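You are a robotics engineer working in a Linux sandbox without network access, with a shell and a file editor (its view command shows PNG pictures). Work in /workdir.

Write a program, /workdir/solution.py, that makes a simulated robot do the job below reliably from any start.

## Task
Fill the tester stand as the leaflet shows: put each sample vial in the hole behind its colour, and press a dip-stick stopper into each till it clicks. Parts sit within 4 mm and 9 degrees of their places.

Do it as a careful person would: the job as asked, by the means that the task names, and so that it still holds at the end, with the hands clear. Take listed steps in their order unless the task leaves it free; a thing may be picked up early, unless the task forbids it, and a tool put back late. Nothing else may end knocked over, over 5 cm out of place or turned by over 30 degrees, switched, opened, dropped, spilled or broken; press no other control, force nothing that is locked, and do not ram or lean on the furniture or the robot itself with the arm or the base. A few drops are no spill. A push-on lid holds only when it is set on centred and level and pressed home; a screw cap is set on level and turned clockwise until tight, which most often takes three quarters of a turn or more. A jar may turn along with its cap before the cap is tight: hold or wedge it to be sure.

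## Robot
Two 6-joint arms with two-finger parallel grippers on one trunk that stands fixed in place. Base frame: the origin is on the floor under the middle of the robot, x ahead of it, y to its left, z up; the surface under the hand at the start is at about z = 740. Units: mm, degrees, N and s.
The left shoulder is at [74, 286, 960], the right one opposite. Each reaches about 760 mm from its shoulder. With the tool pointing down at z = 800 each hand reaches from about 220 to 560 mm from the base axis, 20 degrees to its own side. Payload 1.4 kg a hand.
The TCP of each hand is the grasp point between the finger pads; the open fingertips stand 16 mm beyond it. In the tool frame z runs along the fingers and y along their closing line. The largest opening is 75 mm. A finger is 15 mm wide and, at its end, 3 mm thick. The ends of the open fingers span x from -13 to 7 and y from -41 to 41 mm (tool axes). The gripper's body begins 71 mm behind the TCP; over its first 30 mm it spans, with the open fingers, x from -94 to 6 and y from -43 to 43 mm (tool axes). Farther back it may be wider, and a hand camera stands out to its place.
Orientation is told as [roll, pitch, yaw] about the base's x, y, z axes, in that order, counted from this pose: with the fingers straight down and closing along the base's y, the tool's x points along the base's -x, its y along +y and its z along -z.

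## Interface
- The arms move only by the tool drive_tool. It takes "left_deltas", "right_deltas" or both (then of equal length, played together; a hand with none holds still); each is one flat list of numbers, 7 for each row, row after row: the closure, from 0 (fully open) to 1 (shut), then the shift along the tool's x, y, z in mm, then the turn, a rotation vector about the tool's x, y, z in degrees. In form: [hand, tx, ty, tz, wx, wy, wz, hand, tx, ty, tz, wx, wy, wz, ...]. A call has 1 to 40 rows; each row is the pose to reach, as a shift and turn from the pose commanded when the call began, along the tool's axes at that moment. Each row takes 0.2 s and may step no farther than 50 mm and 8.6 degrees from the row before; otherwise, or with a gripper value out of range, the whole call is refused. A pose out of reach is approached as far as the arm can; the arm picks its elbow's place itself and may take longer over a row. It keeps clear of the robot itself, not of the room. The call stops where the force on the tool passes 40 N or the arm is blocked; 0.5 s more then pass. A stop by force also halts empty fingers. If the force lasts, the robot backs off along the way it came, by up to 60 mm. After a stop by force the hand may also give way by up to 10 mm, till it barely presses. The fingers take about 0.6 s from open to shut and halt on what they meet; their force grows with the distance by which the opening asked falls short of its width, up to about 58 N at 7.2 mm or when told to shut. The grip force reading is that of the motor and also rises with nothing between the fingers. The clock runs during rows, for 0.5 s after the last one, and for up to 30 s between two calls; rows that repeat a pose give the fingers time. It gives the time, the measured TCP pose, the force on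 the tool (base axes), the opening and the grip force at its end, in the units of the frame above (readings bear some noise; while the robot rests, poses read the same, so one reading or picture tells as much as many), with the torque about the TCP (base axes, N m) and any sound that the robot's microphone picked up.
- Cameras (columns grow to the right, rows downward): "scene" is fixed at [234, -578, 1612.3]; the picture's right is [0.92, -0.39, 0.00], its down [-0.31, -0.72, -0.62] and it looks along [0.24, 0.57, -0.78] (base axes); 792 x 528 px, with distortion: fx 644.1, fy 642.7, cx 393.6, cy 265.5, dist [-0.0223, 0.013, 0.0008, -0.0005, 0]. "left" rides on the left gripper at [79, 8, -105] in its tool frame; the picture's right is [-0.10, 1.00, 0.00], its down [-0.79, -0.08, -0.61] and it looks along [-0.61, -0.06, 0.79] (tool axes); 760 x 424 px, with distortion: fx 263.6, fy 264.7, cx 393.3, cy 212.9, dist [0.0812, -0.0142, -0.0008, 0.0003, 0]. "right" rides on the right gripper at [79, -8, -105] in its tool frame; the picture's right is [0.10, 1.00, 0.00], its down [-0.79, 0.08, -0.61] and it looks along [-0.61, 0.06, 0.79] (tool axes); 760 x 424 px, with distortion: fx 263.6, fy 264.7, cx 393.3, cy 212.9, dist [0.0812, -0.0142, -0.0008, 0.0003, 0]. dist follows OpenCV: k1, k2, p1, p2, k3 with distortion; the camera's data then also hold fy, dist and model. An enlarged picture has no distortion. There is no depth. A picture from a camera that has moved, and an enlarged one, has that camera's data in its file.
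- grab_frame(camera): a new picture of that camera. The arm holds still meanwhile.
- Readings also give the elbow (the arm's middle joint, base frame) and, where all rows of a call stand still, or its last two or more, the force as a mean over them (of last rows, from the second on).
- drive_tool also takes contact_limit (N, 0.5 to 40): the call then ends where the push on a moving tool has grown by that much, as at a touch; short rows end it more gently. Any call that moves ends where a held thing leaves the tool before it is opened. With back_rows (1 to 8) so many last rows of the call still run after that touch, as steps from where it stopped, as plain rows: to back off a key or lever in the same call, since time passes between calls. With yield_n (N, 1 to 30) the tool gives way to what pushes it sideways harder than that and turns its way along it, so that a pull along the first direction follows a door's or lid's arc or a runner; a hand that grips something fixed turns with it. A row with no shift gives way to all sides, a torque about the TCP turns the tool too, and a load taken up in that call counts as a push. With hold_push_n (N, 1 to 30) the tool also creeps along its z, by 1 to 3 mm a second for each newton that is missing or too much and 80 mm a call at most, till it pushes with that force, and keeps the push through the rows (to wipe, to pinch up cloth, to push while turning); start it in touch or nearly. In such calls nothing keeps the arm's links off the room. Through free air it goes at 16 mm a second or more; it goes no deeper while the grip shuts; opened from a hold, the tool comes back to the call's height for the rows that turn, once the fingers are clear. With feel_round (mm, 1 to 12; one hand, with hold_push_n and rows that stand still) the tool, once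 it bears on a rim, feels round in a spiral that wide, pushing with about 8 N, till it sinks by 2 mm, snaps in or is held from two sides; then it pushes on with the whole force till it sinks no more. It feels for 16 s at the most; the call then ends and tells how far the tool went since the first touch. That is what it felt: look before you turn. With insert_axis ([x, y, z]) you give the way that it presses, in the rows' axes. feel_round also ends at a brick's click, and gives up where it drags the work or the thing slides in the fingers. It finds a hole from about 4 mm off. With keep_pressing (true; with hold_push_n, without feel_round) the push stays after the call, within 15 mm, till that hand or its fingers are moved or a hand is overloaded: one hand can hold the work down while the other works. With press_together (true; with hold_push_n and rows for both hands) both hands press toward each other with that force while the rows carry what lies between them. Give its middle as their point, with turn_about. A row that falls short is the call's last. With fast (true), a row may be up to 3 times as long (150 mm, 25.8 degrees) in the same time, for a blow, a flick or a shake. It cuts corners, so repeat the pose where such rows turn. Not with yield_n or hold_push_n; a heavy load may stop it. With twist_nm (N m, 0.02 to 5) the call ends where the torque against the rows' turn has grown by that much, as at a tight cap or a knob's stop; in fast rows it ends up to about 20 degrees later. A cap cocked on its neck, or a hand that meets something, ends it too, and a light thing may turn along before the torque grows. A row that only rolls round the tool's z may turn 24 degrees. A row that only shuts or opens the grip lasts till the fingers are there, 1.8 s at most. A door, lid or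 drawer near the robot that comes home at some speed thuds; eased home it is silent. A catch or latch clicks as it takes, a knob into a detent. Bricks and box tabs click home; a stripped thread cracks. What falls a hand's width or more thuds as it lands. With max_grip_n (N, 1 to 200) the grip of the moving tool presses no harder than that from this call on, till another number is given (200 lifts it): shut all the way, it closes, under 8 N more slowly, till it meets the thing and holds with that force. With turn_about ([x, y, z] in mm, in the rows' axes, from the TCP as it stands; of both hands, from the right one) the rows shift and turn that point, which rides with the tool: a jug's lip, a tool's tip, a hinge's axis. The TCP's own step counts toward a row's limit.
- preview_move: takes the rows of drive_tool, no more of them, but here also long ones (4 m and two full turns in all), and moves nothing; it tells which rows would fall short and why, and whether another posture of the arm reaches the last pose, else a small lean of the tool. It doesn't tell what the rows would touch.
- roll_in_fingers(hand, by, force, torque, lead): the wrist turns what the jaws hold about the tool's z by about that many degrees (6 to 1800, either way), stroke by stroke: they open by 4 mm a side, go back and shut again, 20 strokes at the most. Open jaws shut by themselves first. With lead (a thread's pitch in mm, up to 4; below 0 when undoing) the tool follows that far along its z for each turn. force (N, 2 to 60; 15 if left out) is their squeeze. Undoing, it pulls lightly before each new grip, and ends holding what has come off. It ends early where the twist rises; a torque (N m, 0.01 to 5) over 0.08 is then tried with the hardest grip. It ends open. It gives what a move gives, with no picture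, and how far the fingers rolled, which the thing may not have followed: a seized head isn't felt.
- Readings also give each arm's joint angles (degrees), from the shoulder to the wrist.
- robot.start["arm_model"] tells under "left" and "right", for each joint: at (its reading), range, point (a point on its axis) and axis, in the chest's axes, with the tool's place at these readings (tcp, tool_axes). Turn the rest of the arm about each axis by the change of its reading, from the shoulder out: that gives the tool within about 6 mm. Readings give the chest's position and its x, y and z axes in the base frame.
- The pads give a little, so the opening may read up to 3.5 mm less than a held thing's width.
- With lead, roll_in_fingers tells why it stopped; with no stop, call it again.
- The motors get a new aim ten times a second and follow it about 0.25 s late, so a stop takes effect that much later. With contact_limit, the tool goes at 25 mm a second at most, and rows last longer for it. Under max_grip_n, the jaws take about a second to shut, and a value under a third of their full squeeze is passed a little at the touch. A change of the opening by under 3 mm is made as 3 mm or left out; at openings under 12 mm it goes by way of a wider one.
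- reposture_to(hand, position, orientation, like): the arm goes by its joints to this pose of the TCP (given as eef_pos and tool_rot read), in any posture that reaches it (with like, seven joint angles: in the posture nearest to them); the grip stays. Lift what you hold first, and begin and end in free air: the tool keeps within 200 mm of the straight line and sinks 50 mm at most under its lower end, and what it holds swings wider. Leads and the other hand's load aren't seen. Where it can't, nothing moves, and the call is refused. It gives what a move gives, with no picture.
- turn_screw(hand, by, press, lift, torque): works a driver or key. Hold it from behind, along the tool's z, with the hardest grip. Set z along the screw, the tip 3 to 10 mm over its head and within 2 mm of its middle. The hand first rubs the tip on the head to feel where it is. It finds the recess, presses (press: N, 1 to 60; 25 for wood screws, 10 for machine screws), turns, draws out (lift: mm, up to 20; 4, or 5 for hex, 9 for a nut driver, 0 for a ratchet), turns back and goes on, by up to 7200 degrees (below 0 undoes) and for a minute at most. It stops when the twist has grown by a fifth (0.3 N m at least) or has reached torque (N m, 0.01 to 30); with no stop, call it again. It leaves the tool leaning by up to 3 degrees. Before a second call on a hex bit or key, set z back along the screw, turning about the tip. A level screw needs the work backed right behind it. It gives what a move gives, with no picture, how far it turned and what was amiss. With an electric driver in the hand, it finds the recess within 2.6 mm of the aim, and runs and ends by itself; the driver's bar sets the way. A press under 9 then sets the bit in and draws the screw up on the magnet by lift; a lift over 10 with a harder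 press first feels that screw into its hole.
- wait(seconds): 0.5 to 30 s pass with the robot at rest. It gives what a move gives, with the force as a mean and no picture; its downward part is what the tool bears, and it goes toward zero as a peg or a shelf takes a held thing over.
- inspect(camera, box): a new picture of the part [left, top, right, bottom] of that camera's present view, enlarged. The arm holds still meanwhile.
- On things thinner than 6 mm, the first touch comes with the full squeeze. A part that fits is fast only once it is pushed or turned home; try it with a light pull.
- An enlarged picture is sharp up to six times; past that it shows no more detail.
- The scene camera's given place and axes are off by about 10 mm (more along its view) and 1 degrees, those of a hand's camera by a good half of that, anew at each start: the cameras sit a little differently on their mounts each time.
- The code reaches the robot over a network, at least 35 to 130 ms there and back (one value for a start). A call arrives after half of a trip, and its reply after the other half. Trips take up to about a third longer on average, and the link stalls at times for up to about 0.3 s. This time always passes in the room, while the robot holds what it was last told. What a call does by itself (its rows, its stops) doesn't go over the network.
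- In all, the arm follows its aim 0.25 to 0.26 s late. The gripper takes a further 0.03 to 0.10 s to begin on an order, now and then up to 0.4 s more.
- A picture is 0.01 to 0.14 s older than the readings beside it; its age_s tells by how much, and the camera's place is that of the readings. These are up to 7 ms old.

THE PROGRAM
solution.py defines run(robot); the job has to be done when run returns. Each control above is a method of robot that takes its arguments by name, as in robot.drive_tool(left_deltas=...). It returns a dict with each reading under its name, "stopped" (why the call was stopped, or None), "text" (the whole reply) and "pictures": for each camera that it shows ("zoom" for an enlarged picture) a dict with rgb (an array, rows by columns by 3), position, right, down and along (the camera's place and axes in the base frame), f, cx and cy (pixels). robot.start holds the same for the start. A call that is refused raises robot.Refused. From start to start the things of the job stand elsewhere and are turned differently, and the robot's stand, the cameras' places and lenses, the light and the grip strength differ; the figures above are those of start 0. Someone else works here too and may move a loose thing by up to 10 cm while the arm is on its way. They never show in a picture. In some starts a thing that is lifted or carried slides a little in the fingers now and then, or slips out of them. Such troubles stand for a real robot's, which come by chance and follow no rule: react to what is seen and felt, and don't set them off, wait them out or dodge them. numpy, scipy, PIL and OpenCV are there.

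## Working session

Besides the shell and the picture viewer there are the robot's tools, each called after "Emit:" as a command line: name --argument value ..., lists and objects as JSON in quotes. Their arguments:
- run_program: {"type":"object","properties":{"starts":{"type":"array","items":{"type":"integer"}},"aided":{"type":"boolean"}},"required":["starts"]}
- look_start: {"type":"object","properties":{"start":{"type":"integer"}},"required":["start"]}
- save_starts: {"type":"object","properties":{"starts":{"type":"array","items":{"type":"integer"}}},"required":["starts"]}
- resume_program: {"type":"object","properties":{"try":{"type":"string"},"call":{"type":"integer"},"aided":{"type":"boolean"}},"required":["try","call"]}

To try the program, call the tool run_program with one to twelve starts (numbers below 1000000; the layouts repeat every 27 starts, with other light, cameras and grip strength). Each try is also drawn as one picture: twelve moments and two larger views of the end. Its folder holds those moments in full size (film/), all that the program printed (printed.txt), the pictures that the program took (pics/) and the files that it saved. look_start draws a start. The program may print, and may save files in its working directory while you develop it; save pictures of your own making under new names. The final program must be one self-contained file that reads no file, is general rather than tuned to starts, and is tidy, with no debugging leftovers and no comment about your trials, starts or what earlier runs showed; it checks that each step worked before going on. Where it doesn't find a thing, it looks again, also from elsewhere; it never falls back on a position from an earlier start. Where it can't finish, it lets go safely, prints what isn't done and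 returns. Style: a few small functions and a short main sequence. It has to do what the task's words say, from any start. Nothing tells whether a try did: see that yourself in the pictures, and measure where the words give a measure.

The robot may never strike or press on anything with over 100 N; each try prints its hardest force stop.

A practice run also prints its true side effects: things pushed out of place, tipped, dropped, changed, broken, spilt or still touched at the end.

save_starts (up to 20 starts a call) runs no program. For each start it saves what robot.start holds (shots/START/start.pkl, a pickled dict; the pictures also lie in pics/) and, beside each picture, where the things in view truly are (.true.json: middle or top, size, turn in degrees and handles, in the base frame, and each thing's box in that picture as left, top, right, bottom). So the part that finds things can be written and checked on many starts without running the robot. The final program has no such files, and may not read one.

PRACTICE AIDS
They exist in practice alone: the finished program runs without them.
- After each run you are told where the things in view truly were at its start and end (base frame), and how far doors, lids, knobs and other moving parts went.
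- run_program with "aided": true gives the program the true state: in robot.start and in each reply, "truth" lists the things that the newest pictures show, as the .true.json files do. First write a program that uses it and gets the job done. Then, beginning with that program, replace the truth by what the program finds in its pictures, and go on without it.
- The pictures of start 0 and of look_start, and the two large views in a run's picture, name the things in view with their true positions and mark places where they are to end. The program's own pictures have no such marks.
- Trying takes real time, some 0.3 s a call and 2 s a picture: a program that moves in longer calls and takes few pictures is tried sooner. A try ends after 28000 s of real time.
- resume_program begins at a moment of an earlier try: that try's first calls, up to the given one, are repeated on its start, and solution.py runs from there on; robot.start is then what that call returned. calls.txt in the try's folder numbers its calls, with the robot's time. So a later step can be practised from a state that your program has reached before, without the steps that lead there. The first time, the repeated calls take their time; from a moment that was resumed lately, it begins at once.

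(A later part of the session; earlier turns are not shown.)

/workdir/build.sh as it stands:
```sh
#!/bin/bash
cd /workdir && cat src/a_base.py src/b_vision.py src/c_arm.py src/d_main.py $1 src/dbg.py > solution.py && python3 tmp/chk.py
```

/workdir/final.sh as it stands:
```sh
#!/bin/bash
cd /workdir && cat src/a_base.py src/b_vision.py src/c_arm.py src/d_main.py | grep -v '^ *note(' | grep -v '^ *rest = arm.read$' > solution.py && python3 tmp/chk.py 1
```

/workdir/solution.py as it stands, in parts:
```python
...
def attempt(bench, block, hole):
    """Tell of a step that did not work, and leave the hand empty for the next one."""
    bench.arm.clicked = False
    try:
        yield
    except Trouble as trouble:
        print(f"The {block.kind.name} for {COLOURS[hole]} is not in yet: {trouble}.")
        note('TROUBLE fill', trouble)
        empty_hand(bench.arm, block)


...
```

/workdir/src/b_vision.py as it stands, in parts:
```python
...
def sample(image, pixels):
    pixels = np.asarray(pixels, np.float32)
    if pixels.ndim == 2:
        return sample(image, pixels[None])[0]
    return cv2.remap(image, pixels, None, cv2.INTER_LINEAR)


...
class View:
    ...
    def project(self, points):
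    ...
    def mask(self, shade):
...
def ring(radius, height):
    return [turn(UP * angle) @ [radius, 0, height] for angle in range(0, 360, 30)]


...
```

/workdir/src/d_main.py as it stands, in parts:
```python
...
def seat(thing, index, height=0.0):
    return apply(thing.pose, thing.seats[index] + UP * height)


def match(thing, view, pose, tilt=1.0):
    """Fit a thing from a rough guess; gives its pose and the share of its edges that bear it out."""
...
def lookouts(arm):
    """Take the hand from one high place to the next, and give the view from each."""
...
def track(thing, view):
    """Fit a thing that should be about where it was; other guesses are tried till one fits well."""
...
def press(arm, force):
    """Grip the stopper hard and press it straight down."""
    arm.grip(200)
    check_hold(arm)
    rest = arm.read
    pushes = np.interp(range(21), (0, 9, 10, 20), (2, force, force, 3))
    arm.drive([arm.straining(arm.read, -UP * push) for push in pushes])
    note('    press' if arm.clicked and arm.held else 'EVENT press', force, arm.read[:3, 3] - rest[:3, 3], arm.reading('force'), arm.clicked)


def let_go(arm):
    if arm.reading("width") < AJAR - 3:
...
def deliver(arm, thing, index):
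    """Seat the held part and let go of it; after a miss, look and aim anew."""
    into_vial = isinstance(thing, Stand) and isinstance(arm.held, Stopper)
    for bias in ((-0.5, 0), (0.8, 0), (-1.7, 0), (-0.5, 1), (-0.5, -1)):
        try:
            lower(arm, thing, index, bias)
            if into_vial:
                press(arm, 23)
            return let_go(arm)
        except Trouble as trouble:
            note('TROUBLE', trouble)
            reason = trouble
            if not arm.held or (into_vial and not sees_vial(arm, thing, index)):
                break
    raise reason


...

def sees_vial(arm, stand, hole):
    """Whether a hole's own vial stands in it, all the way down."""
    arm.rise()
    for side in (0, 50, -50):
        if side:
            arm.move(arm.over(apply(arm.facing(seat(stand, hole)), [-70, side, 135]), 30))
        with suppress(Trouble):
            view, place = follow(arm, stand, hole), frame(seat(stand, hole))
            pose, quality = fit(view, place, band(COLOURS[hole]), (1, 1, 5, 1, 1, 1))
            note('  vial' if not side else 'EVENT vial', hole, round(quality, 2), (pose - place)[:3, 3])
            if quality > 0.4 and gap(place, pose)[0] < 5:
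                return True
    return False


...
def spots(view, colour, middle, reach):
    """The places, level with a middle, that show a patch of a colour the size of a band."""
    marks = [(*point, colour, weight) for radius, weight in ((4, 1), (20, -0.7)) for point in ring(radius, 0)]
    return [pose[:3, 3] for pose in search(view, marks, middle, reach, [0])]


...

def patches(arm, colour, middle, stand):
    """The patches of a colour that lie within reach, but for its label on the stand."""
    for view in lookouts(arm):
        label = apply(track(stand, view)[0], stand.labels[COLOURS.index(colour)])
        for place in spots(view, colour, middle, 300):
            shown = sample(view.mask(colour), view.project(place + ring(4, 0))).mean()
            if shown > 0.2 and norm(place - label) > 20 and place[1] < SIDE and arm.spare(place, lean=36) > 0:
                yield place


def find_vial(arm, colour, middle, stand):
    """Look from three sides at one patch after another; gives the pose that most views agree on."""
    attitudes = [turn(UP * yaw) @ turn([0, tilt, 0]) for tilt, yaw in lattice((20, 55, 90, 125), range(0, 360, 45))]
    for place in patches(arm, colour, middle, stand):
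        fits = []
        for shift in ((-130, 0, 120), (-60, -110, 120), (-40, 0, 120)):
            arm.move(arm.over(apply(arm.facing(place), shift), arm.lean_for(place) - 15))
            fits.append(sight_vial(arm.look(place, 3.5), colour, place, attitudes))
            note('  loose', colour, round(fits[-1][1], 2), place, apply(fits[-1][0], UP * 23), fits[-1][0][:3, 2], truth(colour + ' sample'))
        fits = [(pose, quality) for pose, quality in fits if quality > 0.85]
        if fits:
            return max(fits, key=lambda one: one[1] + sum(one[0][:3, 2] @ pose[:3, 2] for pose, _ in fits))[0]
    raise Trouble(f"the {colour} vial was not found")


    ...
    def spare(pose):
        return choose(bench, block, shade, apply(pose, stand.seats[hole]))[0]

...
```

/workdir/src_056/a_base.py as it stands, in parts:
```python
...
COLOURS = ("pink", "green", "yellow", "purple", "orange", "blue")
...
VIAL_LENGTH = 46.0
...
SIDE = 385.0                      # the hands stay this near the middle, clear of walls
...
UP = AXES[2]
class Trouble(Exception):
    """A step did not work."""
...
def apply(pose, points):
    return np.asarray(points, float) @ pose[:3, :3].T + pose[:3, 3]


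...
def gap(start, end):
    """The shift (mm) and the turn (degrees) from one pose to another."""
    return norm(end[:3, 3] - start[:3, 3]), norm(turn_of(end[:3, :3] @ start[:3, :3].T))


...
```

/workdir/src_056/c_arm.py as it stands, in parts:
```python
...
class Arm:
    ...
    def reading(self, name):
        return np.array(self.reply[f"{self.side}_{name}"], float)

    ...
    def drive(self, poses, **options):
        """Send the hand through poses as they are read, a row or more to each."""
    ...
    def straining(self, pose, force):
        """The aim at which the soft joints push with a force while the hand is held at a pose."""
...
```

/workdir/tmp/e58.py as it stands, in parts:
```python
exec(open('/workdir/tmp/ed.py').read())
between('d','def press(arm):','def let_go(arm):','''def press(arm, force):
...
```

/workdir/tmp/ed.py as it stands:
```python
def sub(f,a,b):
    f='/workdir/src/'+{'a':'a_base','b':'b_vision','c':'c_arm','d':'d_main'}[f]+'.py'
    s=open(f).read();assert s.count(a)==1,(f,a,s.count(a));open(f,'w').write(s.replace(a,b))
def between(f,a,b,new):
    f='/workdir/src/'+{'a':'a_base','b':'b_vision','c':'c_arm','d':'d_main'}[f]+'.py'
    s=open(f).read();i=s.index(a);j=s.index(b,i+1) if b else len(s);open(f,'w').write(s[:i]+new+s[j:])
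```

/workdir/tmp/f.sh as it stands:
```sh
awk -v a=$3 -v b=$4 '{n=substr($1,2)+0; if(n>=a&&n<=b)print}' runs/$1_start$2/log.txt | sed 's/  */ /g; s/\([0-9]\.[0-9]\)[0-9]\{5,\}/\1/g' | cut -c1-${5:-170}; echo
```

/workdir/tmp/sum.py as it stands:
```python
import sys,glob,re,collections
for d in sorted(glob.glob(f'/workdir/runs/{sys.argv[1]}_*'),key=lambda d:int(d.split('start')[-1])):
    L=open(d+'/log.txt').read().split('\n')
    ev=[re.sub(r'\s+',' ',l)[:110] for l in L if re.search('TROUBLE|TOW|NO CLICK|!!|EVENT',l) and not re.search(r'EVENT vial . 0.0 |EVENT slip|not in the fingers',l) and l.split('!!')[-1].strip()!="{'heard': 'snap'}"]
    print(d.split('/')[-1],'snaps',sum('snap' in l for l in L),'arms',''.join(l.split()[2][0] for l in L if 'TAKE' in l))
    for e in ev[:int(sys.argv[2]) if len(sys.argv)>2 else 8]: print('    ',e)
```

View /workdir/tmp/a.png

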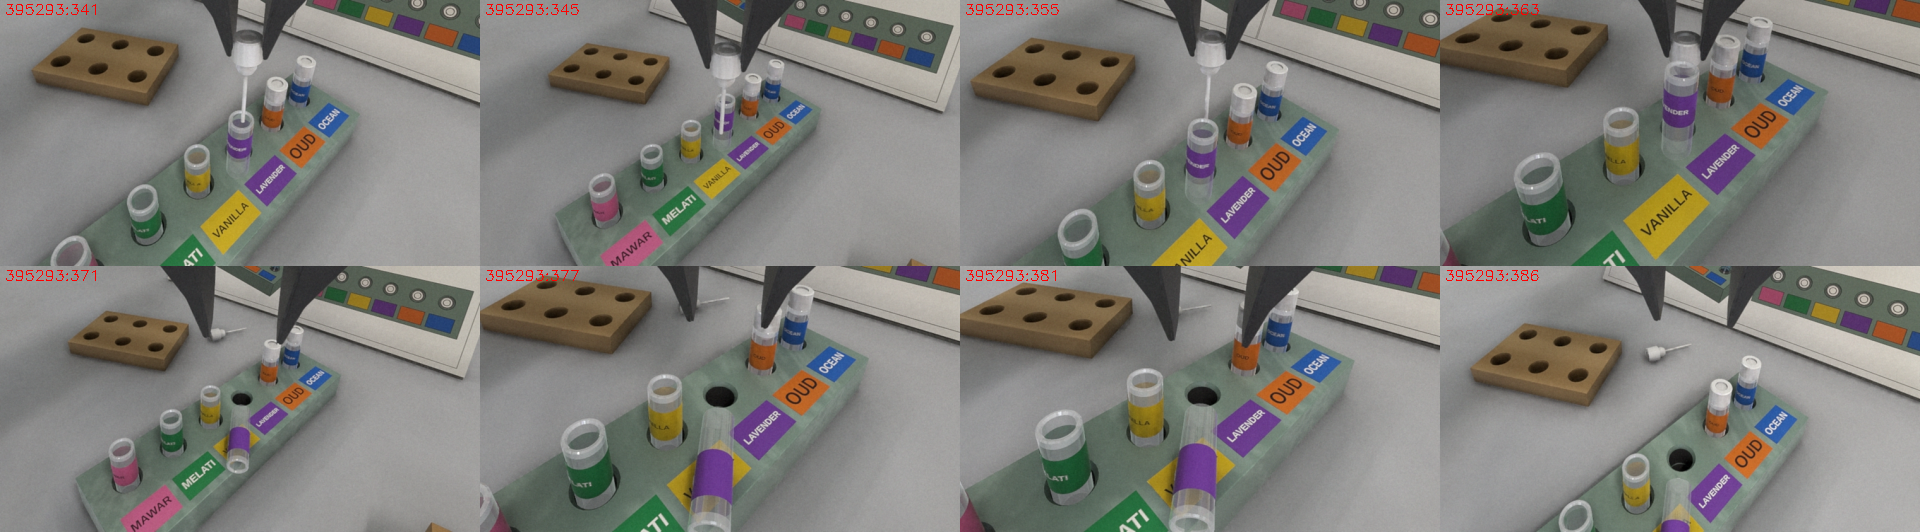

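```bash
cd /workdir && cat > tmp/e59.py <<'E'
exec(open('/workdir/tmp/ed.py').read())
sub('d','''    rest = arm.read
    pushes = np.interp(range(21), (0, 9, 10, 20), (2, force, force, 3))
    arm.drive([arm.straining(arm.read, -UP * push) for push in pushes])
''','''    rest, pushes = arm.read, np.interp(range(21), (0, 9, 10, 20), (2, force, force, 3))
    arm.drive([arm.straining(rest, -UP * push) for push in pushes])
''')
sub('d','''arm.reading('force'), arm.clicked)
''','''arm.reading('force'), arm.clicked)
    if not arm.clicked and (rest - arm.read)[2, 3] > 3.5:
        raise Trouble("the stopper met no vial")
''')
sub('d','def sees_vial(arm, stand, hole):','def sees_vial(arm, stand, hole, sides=(0, 50, -50)):')
sub('d','    for side in (0, 50, -50):','    for side in sides:')
sub('d','not sees_vial(arm, thing, index))','not sees_vial(arm, thing, index, (60, -60)))')
E
python3 tmp/e59.py && ./build.sh tmp/x.py
```

```text
(no output)
```

Emit:
resume_program --try "057_start395293" --call 340 --aided true

```text
start 395293: the program ran to its end; ended at 730 s after 259 calls; force stops 0; side effects: none; picture: runs/062_start395293/film.png
truly, at the start (base frame, mm): marble tester stand middle [530.0, -57.0, 753.0], turned -12.0 degrees; pink sample vial middle [590.0, 117.0, 768.0], turned -70.0 degrees; green sample vial middle [567.0, 68.0, 768.0], turned -70.0 degrees; yellow sample vial middle [576.0, 152.0, 768.0], turned -70.0 degrees; purple sample vial middle [541.0, 139.0, 768.0], turned -70.0 degrees; orange sample vial middle [603.0, 81.0, 768.0], turned -70.0 degrees; blue sample vial middle [554.0, 104.0, 768.0], turned -70.0 degrees; dip-stick stopper middle [461.0, -207.0, 772.0], turned -85.0 degrees; dip-stick stopper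 middle [465.0, -245.0, 772.0], turned -85.0 degrees; dip-stick stopper middle [468.0, -283.0, 772.0], turned -85.0 degrees; dip-stick stopper middle [499.0, -204.0, 772.0], turned -85.0 degrees; dip-stick stopper middle [503.0, -242.0, 772.0], turned -85.0 degrees; dip-stick stopper middle [506.0, -280.0, 772.0], turned -85.0 degrees; stopper block middle [484.0, -244.0, 763.0], turned -85.0 degrees; blue roll-on bottle middle [545.0, -398.0, 773.0], turned -90.0 degrees; red roll-on bottle middle [605.0, -398.0, 773.0], turned -90.0 degrees
truly, at the end (base frame, mm): marble tester stand middle [529.0, -58.0, 753.0], turned -12.0 degrees; pink sample vial middle [448.0, -31.0, 771.0], turned -89.0 degrees; green sample vial middle [482.0, -38.0, 771.0], turned -92.0 degrees; yellow sample vial middle [514.0, -45.0, 771.0], turned -93.0 degrees; purple sample vial middle [513.0, -77.0, 773.0], turned -57.0 degrees; orange sample vial middle [581.0, -58.0, 771.0], turned -79.0 degrees; blue sample vial middle [615.0, -65.0, 771.0], turned -87.0 degrees; dip-stick stopper middle [514.0, -45.0, 781.0], turned -71.0 degrees; dip-stick stopper middle [581.0, -58.0, 781.0], turned -68.0 degrees; dip-stick stopper middle [615.0, -65.0, 781.0], turned -65.0 degrees; dip-stick stopper middle [467.0, -285.0, 772.0], turned -99.0 degrees; dip-stick stopper middle [448.0, -31.0, 781.0], turned -55.0 degrees; dip-stick stopper middle [482.0, -38.0, 781.0], turned -57.0 degrees; stopper block middle [483.0, -246.0, 763.0], turned -85.0 degrees; blue roll-on bottle middle [545.0, -398.0, 773.0], turned -90.0 degrees; purple roll-on bottle middle [545.0, -454.0, 773.0], turned -90.0 degrees
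The stopper for purple is not in yet: the stopper did not click.
The vial for purple is not in yet: no purple vial was found.
The stopper for purple is not in yet: the stopper met no vial.
Not done: the purple vial and its stopper are not in place.
```

```bash
cd /workdir && python3 tmp/sum.py 062 40;  grep -E "vial 3|TAKE" runs/062_start395293/log.txt | tail -20 | cut -c1-100
```

```text
062_start395293 snaps 3 arms rlllllrrrrrrr
     [60] EVENT vial 5 0.85 [ 0.8 0.7 -0.6]
     [338] TROUBLE the stopper did not click
     [342] EVENT vial 3 0.7 [ 0.1 -3.3 6. ]
     [344] EVENT vial 3 0.76 [-2.3 1.3 6.1]
     [344] TROUBLE fill the stopper did not click
     [370] EVENT vial 3 0.7 [-0. -2.8 5.5]
     [372] EVENT vial 3 0.89 [-1.8 0.8 6.3]
     [433] TROUBLE the stopper did not go in
     [437] EVENT vial 1 0.74 [ 0.9 1.1 -0.2]
     [495] TROUBLE fill no purple vial was found
     [541] TROUBLE the hand did not get to its place over the tester stand
     [545] EVENT vial 3 0.39 [ 0.6 -2.7 -3.2]
     [547] EVENT vial 3 0.43 [-1.8 1.6 -3.3]
     [567] EVENT press 23 [-3.9 -2.4 -6.4] [-6.9 -2.5 -0.5] False
     [567] TROUBLE the stopper met no vial
     [573] TROUBLE fill the stopper met no vial
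[227] TAKE right white 3 5 35 {0: 'white', 1: 'white', 2: 'white', 3: 'white', 4: 'white', 5: 'white
[260] TAKE right white 4 4 29 {0: 'white', 1: 'white', 2: 'white', 4: 'white', 5: 'white'}
[299] TAKE right white 5 3 25 {0: 'white', 1: 'white', 2: 'white', 5: 'white'}
[342] EVENT vial 3 0.7 [ 0.1 -3.3  6. ]
[344] EVENT vial 3 0.76 [-2.3  1.3  6.1]
[368]   vial 3 0.0 [0. 0. 0.]
[370] EVENT vial 3 0.7 [-0.  -2.8  5.5]
[372] EVENT vial 3 0.89 [-1.8  0.8  6.3]
[372] TAKE right white 3 2 25 {0: 'white', 1: 'white', 2: 'white', 3: 'white'}
[405] TAKE right white 0 1 25 {0: 'white', 1: 'white', 2: 'white'}
[458] TAKE right white 1 0 25 {1: 'white', 2: 'white'}
[496]   vial 3 0.41 [ 0.6 -3.1 -3.3]
[504] TAKE right white 2 3 25 {2: 'white'}
[545] EVENT vial 3 0.39 [ 0.6 -2.7 -3.2]
[547] EVENT vial 3 0.43 [-1.8  1.6 -3.3]
[571] EVENT vial 3 0.0 [0. 0. 0.]
[573] EVENT vial 3 0.0 [0. 0. 0.]
[593]   vial 3 0.0 [0. 0. 0.]
[595] EVENT vial 3 0.0 [0. 0. 0.]
[597] EVENT vial 3 0.0 [0. 0. 0.]
```

```bash
cd /workdir && python3 - <<'E'
import glob,re,numpy as np
R=[]
for f in sorted(glob.glob('runs/0*_start*/log.txt')):
    if int(f[5:8])<25: continue
    for l in open(f):
        m=re.match(r'\[(\d+)\] +(EVENT )?vial \d ([\d.]+) \[(.*)\]',l)
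        if m:
            v=np.array([float(x) for x in m[4].split()]);R.append((float(m[3]),np.linalg.norm(v),f[5:-8],m[1],v))
q=np.array([r[0] for r in R]);g=np.array([r[1] for r in R])
print(len(R),np.histogram(q,np.arange(0,1.11,.1))[0]);print(np.histogram(g[q>.4],np.arange(0,8,.5))[0])
for r in R:
    if 0<r[0]<0.62 or (r[0]>0 and r[1]>2.5): print(r)
E
```

```text
728 [143   0   1   2   2   0  41 110 316 113   0]
[ 24 182 197 142  24   1   1   0   1   1   0   0   2   3   2]
(0.61, np.float64(1.2083045973594573), '030_start38', '212', array([ 0.4, -0.3, -1.1]))
(0.39, np.float64(5.717516943569123), '031_start44', '76', array([-0.2,  0.4, -5.7]))
(0.61, np.float64(1.8138357147217055), '034_start820555', '187', array([ 0.6, -0.2, -1.7]))
(0.61, np.float64(1.4866068747318506), '037_start1', '143', array([ 0.3, -0.4, -1.4]))
(0.78, np.float64(3.0886890422961004), '037_start1', '207', array([-1.3,  1.6, -2.3]))
(0.96, np.float64(7.387151006985034), '037_start26', '209', array([0.7, 5.2, 5.2]))
(0.96, np.float64(7.520638270785267), '037_start26', '311', array([0.6, 5.2, 5.4]))
(0.84, np.float64(6.438167441127948), '037_start26', '375', array([1.5, 5.6, 2.8]))
(0.96, np.float64(7.258787777583803), '037_start26', '377', array([1.2, 5.4, 4.7]))
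(0.96, np.float64(7.601315675591956), '037_start26', '443', array([0.7, 5.2, 5.5]))
(0.67, np.float64(2.5317977802344327), '038_start1', '175', array([ 0.8,  0.1, -2.4]))
(0.26, np.float64(6.339558344238185), '040_start3', '177', array([0.7, 0.1, 6.3]))
(0.61, np.float64(0.8717797887081347), '055_start309', '166', array([ 0.6, -0.2, -0.6]))
(0.7, np.float64(6.848357467305573), '062_start395293', '342', array([ 0.1, -3.3,  6. ]))
(0.76, np.float64(6.647555941848101), '062_start395293', '344', array([-2.3,  1.3,  6.1]))
(0.7, np.float64(6.171709649683789), '062_start395293', '370', array([-0. , -2.8,  5.5]))
(0.89, np.float64(6.6007575322836995), '062_start395293', '372', array([-1.8,  0.8,  6.3]))
(0.41, np.float64(4.567274898667694), '062_start395293', '496', array([ 0.6, -3.1, -3.3]))
(0.39, np.float64(4.2296571965113205), '062_start395293', '545', array([ 0.6, -2.7, -3.2]))
(0.43, np.float64(4.0853396431631), '062_start395293', '547', array([-1.8,  1.6, -3.3]))
```

```bash
cd /workdir && python3 - <<'E'
exec(open('/workdir/tmp/ed.py').read())
sub('d','if quality > 0.4 and gap(place, pose)[0] < 5:','if quality > 0.5 and gap(place, pose)[0] < 4:')
E
./build.sh tmp/x.py
```

```text
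(no output)
```

Emit:
resume_program --try "057_start395293" --call 340 --aided true

```text
start 395293: the program ran to its end; ended at 672 s after 203 calls; force stops 0; side effects: none; picture: runs/063_start395293/film.png
truly, at the start (base frame, mm): marble tester stand middle [530.0, -57.0, 753.0], turned -12.0 degrees; pink sample vial middle [590.0, 117.0, 768.0], turned -70.0 degrees; green sample vial middle [567.0, 68.0, 768.0], turned -70.0 degrees; yellow sample vial middle [576.0, 152.0, 768.0], turned -70.0 degrees; purple sample vial middle [541.0, 139.0, 768.0], turned -70.0 degrees; orange sample vial middle [603.0, 81.0, 768.0], turned -70.0 degrees; blue sample vial middle [554.0, 104.0, 768.0], turned -70.0 degrees; dip-stick stopper middle [461.0, -207.0, 772.0], turned -85.0 degrees; dip-stick stopper middle [465.0, -245.0, 772.0], turned -85.0 degrees; dip-stick stopper middle [468.0, -283.0, 772.0], turned -85.0 degrees; dip-stick stopper middle [499.0, -204.0, 772.0], turned -85.0 degrees; dip-stick stopper middle [503.0, -242.0, 772.0], turned -85.0 degrees; dip-stick stopper middle [506.0, -280.0, 772.0], turned -85.0 degrees; stopper block middle [484.0, -244.0, 763.0], turned -85.0 degrees; blue roll-on bottle middle [545.0, -398.0, 773.0], turned -90.0 degrees; red roll-on bottle middle [605.0, -398.0, 773.0], turned -90.0 degrees
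truly, at the end (base frame, mm): marble tester stand middle [530.0, -58.0, 753.0], turned -12.0 degrees; pink sample vial middle [448.0, -31.0, 771.0], turned -93.0 degrees; green sample vial middle [481.0, -38.0, 771.0], turned -79.0 degrees; yellow sample vial middle [514.0, -45.0, 771.0], turned -91.0 degrees; purple sample vial middle [536.0, -58.0, 789.0], turned -93.0 degrees; orange sample vial middle [581.0, -58.0, 771.0], turned -79.0 degrees; blue sample vial middle [615.0, -65.0, 771.0], turned -87.0 degrees; dip-stick stopper middle [514.0, -45.0, 781.0], turned -71.0 degrees; dip-stick stopper middle [581.0, -58.0, 781.0], turned -68.0 degrees; dip-stick stopper middle [615.0, -65.0, 781.0], turned -65.0 degrees; dip-stick stopper middle [499.0, -206.0, 772.0], turned -85.0 degrees; dip-stick stopper middle [448.0, -31.0, 781.0], turned -58.0 degrees; dip-stick stopper middle [481.0, -38.0, 781.0], turned -54.0 degrees; stopper block middle [484.0, -245.0, 763.0], turned -85.0 degrees; blue roll-on bottle middle [545.0, -398.0, 773.0], turned -90.0 degrees; purple roll-on bottle middle [545.0, -454.0, 773.0], turned -90.0 degrees
The stopper for purple is not in yet: the stopper did not click.
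The vial for purple is not in yet: no purple vial was found.
The vial for purple is not in yet: the purple vial was not found.
The vial for purple is not in yet: the purple vial was not found.
The vial for purple is not in yet: the purple vial was not found.
Not done: the purple vial and its stopper are not in place.
```

```bash
cd /workdir && python3 - <<'E'
exec(open('/workdir/tmp/ed.py').read())
between('d','def patches(','def find_vial','''def patches(arm, colour, middle, stand):
    """The patches of a colour within reach, but for its label on the stand; last, the place over its hole."""
    hole = COLOURS.index(colour)
    for view in lookouts(arm):
        label = apply(track(stand, view)[0], stand.labels[hole])
        for place in spots(view, colour, middle, 300):
            shown = sample(view.mask(colour), view.project(place + ring(4, 0))).mean()
            if shown > 0.2 and norm(place - label) > 20 and place[1] < SIDE and arm.spare(place, lean=36) > 0:
                yield place
    yield seat(stand, hole, VIAL_LENGTH)


''')
E
./build.sh tmp/x.py
```

```text
(no output)
```

Emit:
resume_program --try "057_start395293" --call 340 --aided true

```text
start 395293: the program ran to its end; ended at 717 s after 233 calls; force stops 0; side effects: none; picture: runs/064_start395293/film.png
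truly, at the start (base frame, mm): marble tester stand middle [530.0, -57.0, 753.0], turned -12.0 degrees; pink sample vial middle [590.0, 117.0, 768.0], turned -70.0 degrees; green sample vial middle [567.0, 68.0, 768.0], turned -70.0 degrees; yellow sample vial middle [576.0, 152.0, 768.0], turned -70.0 degrees; purple sample vial middle [541.0, 139.0, 768.0], turned -70.0 degrees; orange sample vial middle [603.0, 81.0, 768.0], turned -70.0 degrees; blue sample vial middle [554.0, 104.0, 768.0], turned -70.0 degrees; dip-stick stopper middle [461.0, -207.0, 772.0], turned -85.0 degrees; dip-stick stopper middle [465.0, -245.0, 772.0], turned -85.0 degrees; dip-stick stopper middle [468.0, -283.0, 772.0], turned -85.0 degrees; dip-stick stopper middle [499.0, -204.0, 772.0], turned -85.0 degrees; dip-stick stopper middle [503.0, -242.0, 772.0], turned -85.0 degrees; dip-stick stopper middle [506.0, -280.0, 772.0], turned -85.0 degrees; stopper block middle [484.0, -244.0, 763.0], turned -85.0 degrees; blue roll-on bottle middle [545.0, -398.0, 773.0], turned -90.0 degrees; red roll-on bottle middle [605.0, -398.0, 773.0], turned -90.0 degrees
truly, at the end (base frame, mm): marble tester stand middle [530.0, -58.0, 753.0], turned -12.0 degrees; pink sample vial middle [448.0, -31.0, 771.0], turned -90.0 degrees; green sample vial middle [481.0, -38.0, 771.0], turned -79.0 degrees; yellow sample vial middle [514.0, -45.0, 771.0], turned -91.0 degrees; purple sample vial middle [536.0, -58.0, 789.0], turned -93.0 degrees; orange sample vial middle [581.0, -58.0, 771.0], turned -79.0 degrees; blue sample vial middle [615.0, -65.0, 771.0], turned -87.0 degrees; dip-stick stopper middle [514.0, -45.0, 781.0], turned -71.0 degrees; dip-stick stopper middle [581.0, -58.0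, 781.0], turned -68.0 degrees; dip-stick stopper middle [615.0, -65.0, 781.0], turned -65.0 degrees; dip-stick stopper middle [499.0, -207.0, 772.0], turned -86.0 degrees; dip-stick stopper middle [448.0, -31.0, 781.0], turned -60.0 degrees; dip-stick stopper middle [481.0, -38.0, 781.0], turned -54.0 degrees; stopper block middle [484.0, -246.0, 763.0], turned -85.0 degrees; blue roll-on bottle middle [545.0, -398.0, 773.0], turned -90.0 degrees; purple roll-on bottle middle [545.0, -454.0, 773.0], turned -90.0 degrees
The stopper for purple is not in yet: the stopper did not click.
The vial for purple is not in yet: no purple vial was found.
The vial for purple is not in yet: the purple vial was not found.
The vial for purple is not in yet: the purple vial was not found.
The vial for purple is not in yet: the purple vial was not found.
Not done: the purple vial and its stopper are not in place.
```

```bash
cd /workdir && sh tmp/f.sh 064 395293 490 530 170 | grep -v " fit "; grep -n "def find_vial" -A18 src/d_main.py
```

```text
[490] miss 59 [-1.4 -0.8 -0.5] [ 0. 1.3 -4.5]
[492] miss 46 [-0.5 -0.8 2.3] [ 0.2 1.1 -4.8]
[494] miss 28 [ 0. -0.5 1.8] [ 0.2 0.9 -5. ]
[496] miss 13 [-0.3 -0.3 2.5] [ 0.3 0.8 -5.3]
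[497] in [ 1. -0. 0.5] [-4.4 -2.1 2.1] slack 96.0
[499] !! {'heard': 'snap'}
[499] press 23 [-1.6 -1.6 -0.5] [ 1.5 0.2 -0.4] True
[502] TROUBLE fill no purple vial was found
[503] vial 3 0.41 [ 0.7 -3.2 -3.6]
[505] EVENT vial 3 0.67 [ 0.2 -2.8 5.9]
[507] EVENT vial 3 0.89 [-2. 1. 6.1]
[522] loose purple 0.76 [552. -53. 792.1] [540. -53.5 794.7] [-0.4 0.3 0.9] [([536.0, -58.0, 789.0], 0)]
[524] loose purple 0.8 [552. -53. 792.1] [501.3 -57.7 802.7] [ 0.8 -0.1 0.5] [([536.0, -58.0, 789.0], 0)]
[526] loose purple 0.74 [552. -53. 792.1] [542. -54.5 782. ] [ 0. -0. 1.] [([536.0, -58.0, 789.0], 0)]
[526] TROUBLE fill the purple vial was not found

325:def find_vial(arm, colour, middle, stand):
326-    """Look from three sides at one patch after another; gives the pose that most views agree on."""
327-    attitudes = [turn(UP * yaw) @ turn([0, tilt, 0]) for tilt, yaw in lattice((20, 55, 90, 125), range(0, 360, 45))]
328-    for place in patches(arm, colour, middle, stand):
329-        fits = []
330-        for shift in ((-130, 0, 120), (-60, -110, 120), (-40, 0, 120)):
331-            arm.move(arm.over(apply(arm.facing(place), shift), arm.lean_for(place) - 15))
332-            fits.append(sight_vial(arm.look(place, 3.5), colour, place, attitudes))
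333-            note('  loose', colour, round(fits[-1][1], 2), place, apply(fits[-1][0], UP * 23), fits[-1][0][:3, 2], truth(colour + ' sample'))
334-        fits = [(pose, quality) for pose, quality in fits if quality > 0.85]
335-        if fits:
336-            return max(fits, key=lambda one: one[1] + sum(one[0][:3, 2] @ pose[:3, 2] for pose, _ in fits))[0]
337-    raise Trouble(f"the {colour} vial was not found")
338-
339-
340-def holding(angle):
341-    """The hand in the frame of a vial, its fingers at an angle to it."""
342-    return frame(UP * 37, turn([0, -angle, 0]) @ DOWN) @ frame(-PINCH)
343-
```

```bash
cd /workdir && python3 - <<'E'
exec(open('/workdir/tmp/ed.py').read())
s=open('/workdir/src_056/d_main.py').read()
between('d','def patches(','def find_vial',s[s.index('def patches('):s.index('def find_vial')])
E
./final.sh; wc -l solution.py; grep -nE "note|truth|pickle|open\(" solution.py | head; python3 -m pyflakes solution.py 2>&1 | head; diff solution_056.py solution.py | grep '^>' | cut -c3- | head -130; cp solution.py solution_065.py; rm -rf src_065; cp -r src src_065
python3 - <<'E'
import random
random.seed(65);L=list(range(27));random.shuffle(L);L=L+random.sample(range(27),21)
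S=[27*random.randrange(40,37000)+l for l in L]
for i in range(0,48,12): print(S[i:i+12])
E
```

```text
unused ['step', 'colours', 'apart', 'cover', 'fall', 'goal', 'slipped', 'run', 'starts', 'head', 'against_wood', 'place']
1324 solution.py
python3.13: No module named pyflakes
        self.filled = set()           # the holes that hold their vial
        self.clicked = {}             # for each hole that has a stopper too: whether it has clicked
def press(arm, force):
    """Grip the stopper hard and press it straight down."""
    arm.grip(200)
    check_hold(arm)
    rest, pushes = arm.read, np.interp(range(21), (0, 9, 10, 20), (2, force, force, 3))
    arm.drive([arm.straining(rest, -UP * push) for push in pushes])
    if not arm.clicked and (rest - arm.read)[2, 3] > 3.5:
        raise Trouble("the stopper met no vial")
    into_vial = isinstance(thing, Stand) and isinstance(arm.held, Stopper)
            if into_vial:
                press(arm, 23)
            if not arm.held or (into_vial and not sees_vial(arm, thing, index, (60, -60))):
def sees_vial(arm, stand, hole, sides=(0, 50, -50)):
    """Whether a hole's own vial stands in it, all the way down."""
    for side in sides:
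            arm.move(arm.over(apply(arm.facing(seat(stand, hole)), [-70, side, 135]), 30))
            view, place = follow(arm, stand, hole), frame(seat(stand, hole))
            pose, quality = fit(view, place, band(COLOURS[hole]), (1, 1, 5, 1, 1, 1))
            if quality > 0.5 and gap(place, pose)[0] < 4:
def feels_stopper(arm, stand, hole):
    """Whether a stopper is in a vial; till it has clicked, it is gripped higher up and pressed again."""
    for force in (23, 25, 27):
        if not arm.clicked:
            try:
                reach_down(arm, stand, hole, VIAL_LENGTH + 5, arm.lean_for(seat(stand, hole)), AJAR)
                press(arm, force)
            except Trouble:
                return False
            finally:
                let_go(arm)
    return True


def bring(bench, block, shade, hole, again):
    """Try to put one part in its place; after a mishap, take stock of its block first."""
    with attempt(bench, block, hole):
        if again:
            find(bench.arm, block)
        fetch(bench, block, shade, hole)
        deliver(bench.arm, bench.stand, hole)


def put_vial(bench, hole):
    stand, vials, colour = bench.stand, bench.blocks[0], COLOURS[hole]
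        bring(bench, vials, colour, hole, again)
        if sees_vial(bench.arm, stand, hole):
            stand.filled.add(hole)
            vials.shades.remove(colour)
        if hole in stand.filled or colour not in vials.parts.values():
            return


def put_stopper(bench, hole):
    stand, (vials, stoppers) = bench.stand, bench.blocks
    for again in range(4):
        bring(bench, stoppers, "white", hole, again)
        if len(stoppers.parts) < len(stoppers.shades) and feels_stopper(bench.arm, stand, hole):
            stand.clicked[hole] = bench.arm.clicked
            stoppers.shades.pop()
        if not sees_vial(bench.arm, stand, hole):
            stand.filled.remove(hole)
            vials.shades.append(COLOURS[hole])
    arm, block, stand = bench.arms[0], bench.blocks[0], bench.stand
    for hole in sorted(set(range(6)) - stand.filled, key=lambda hole: -arm.stretch(seat(stand, hole))):
        put_vial(bench, hole)
    for hole in 3 * list(range(6)):
        if hole not in stand.filled:
                restore(arm, block, COLOURS[hole], stand)
                put_vial(bench, hole)
    arm, block, stand = bench.arms[1], bench.blocks[1], bench.stand
    waiting = stand.filled - set(stand.clicked)
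    for hole in sorted(waiting, key=lambda hole: arm.stretch(seat(stand, hole)), reverse=not askew):
        put_stopper(bench, hole)
def report(stand):
    for hole, colour in enumerate(COLOURS):
        if hole not in stand.filled:
            print(f"Not done: the {colour} vial and its stopper are not in place.")
        elif not stand.clicked.get(hole):
            print(f"Not done: no stopper has clicked into the {colour} vial.")


        for _ in range(2):        # a second round makes good what the first left undone
            if len(bench.stand.clicked) < len(COLOURS):
                place_vials(bench)
                place_stoppers(bench)
    report(bench.stand)
[479910, 15509, 305376, 762158, 131139, 462164, 969567, 17569, 323934, 287500, 953122, 766808]
[762157, 234255, 913806, 742499, 571627, 396971, 421733, 527360, 983631, 629681, 345580, 657223]
[11392, 540063, 116788, 475351, 512537, 803227, 287112, 234525, 236031, 163064, 491042, 764469]
[702937, 662020, 967058, 143808, 721428, 269554, 288792, 871535, 860426, 519863, 845854, 585802]
```

```bash
cd /workdir && python3 - <<'E'
exec(open('/workdir/tmp/ed.py').read())
sub('d','''    bench.arm.clicked = False
''','''    for arm in bench.arms:
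        arm.clicked = False
''')
E
./final.sh; cp solution.py solution_065.py; rm -rf src_065; cp -r src src_065
```

```text
unused ['starts', 'head', 'run', 'colours', 'slipped', 'cover', 'fall', 'step', 'against_wood', 'place', 'goal', 'apart']
```

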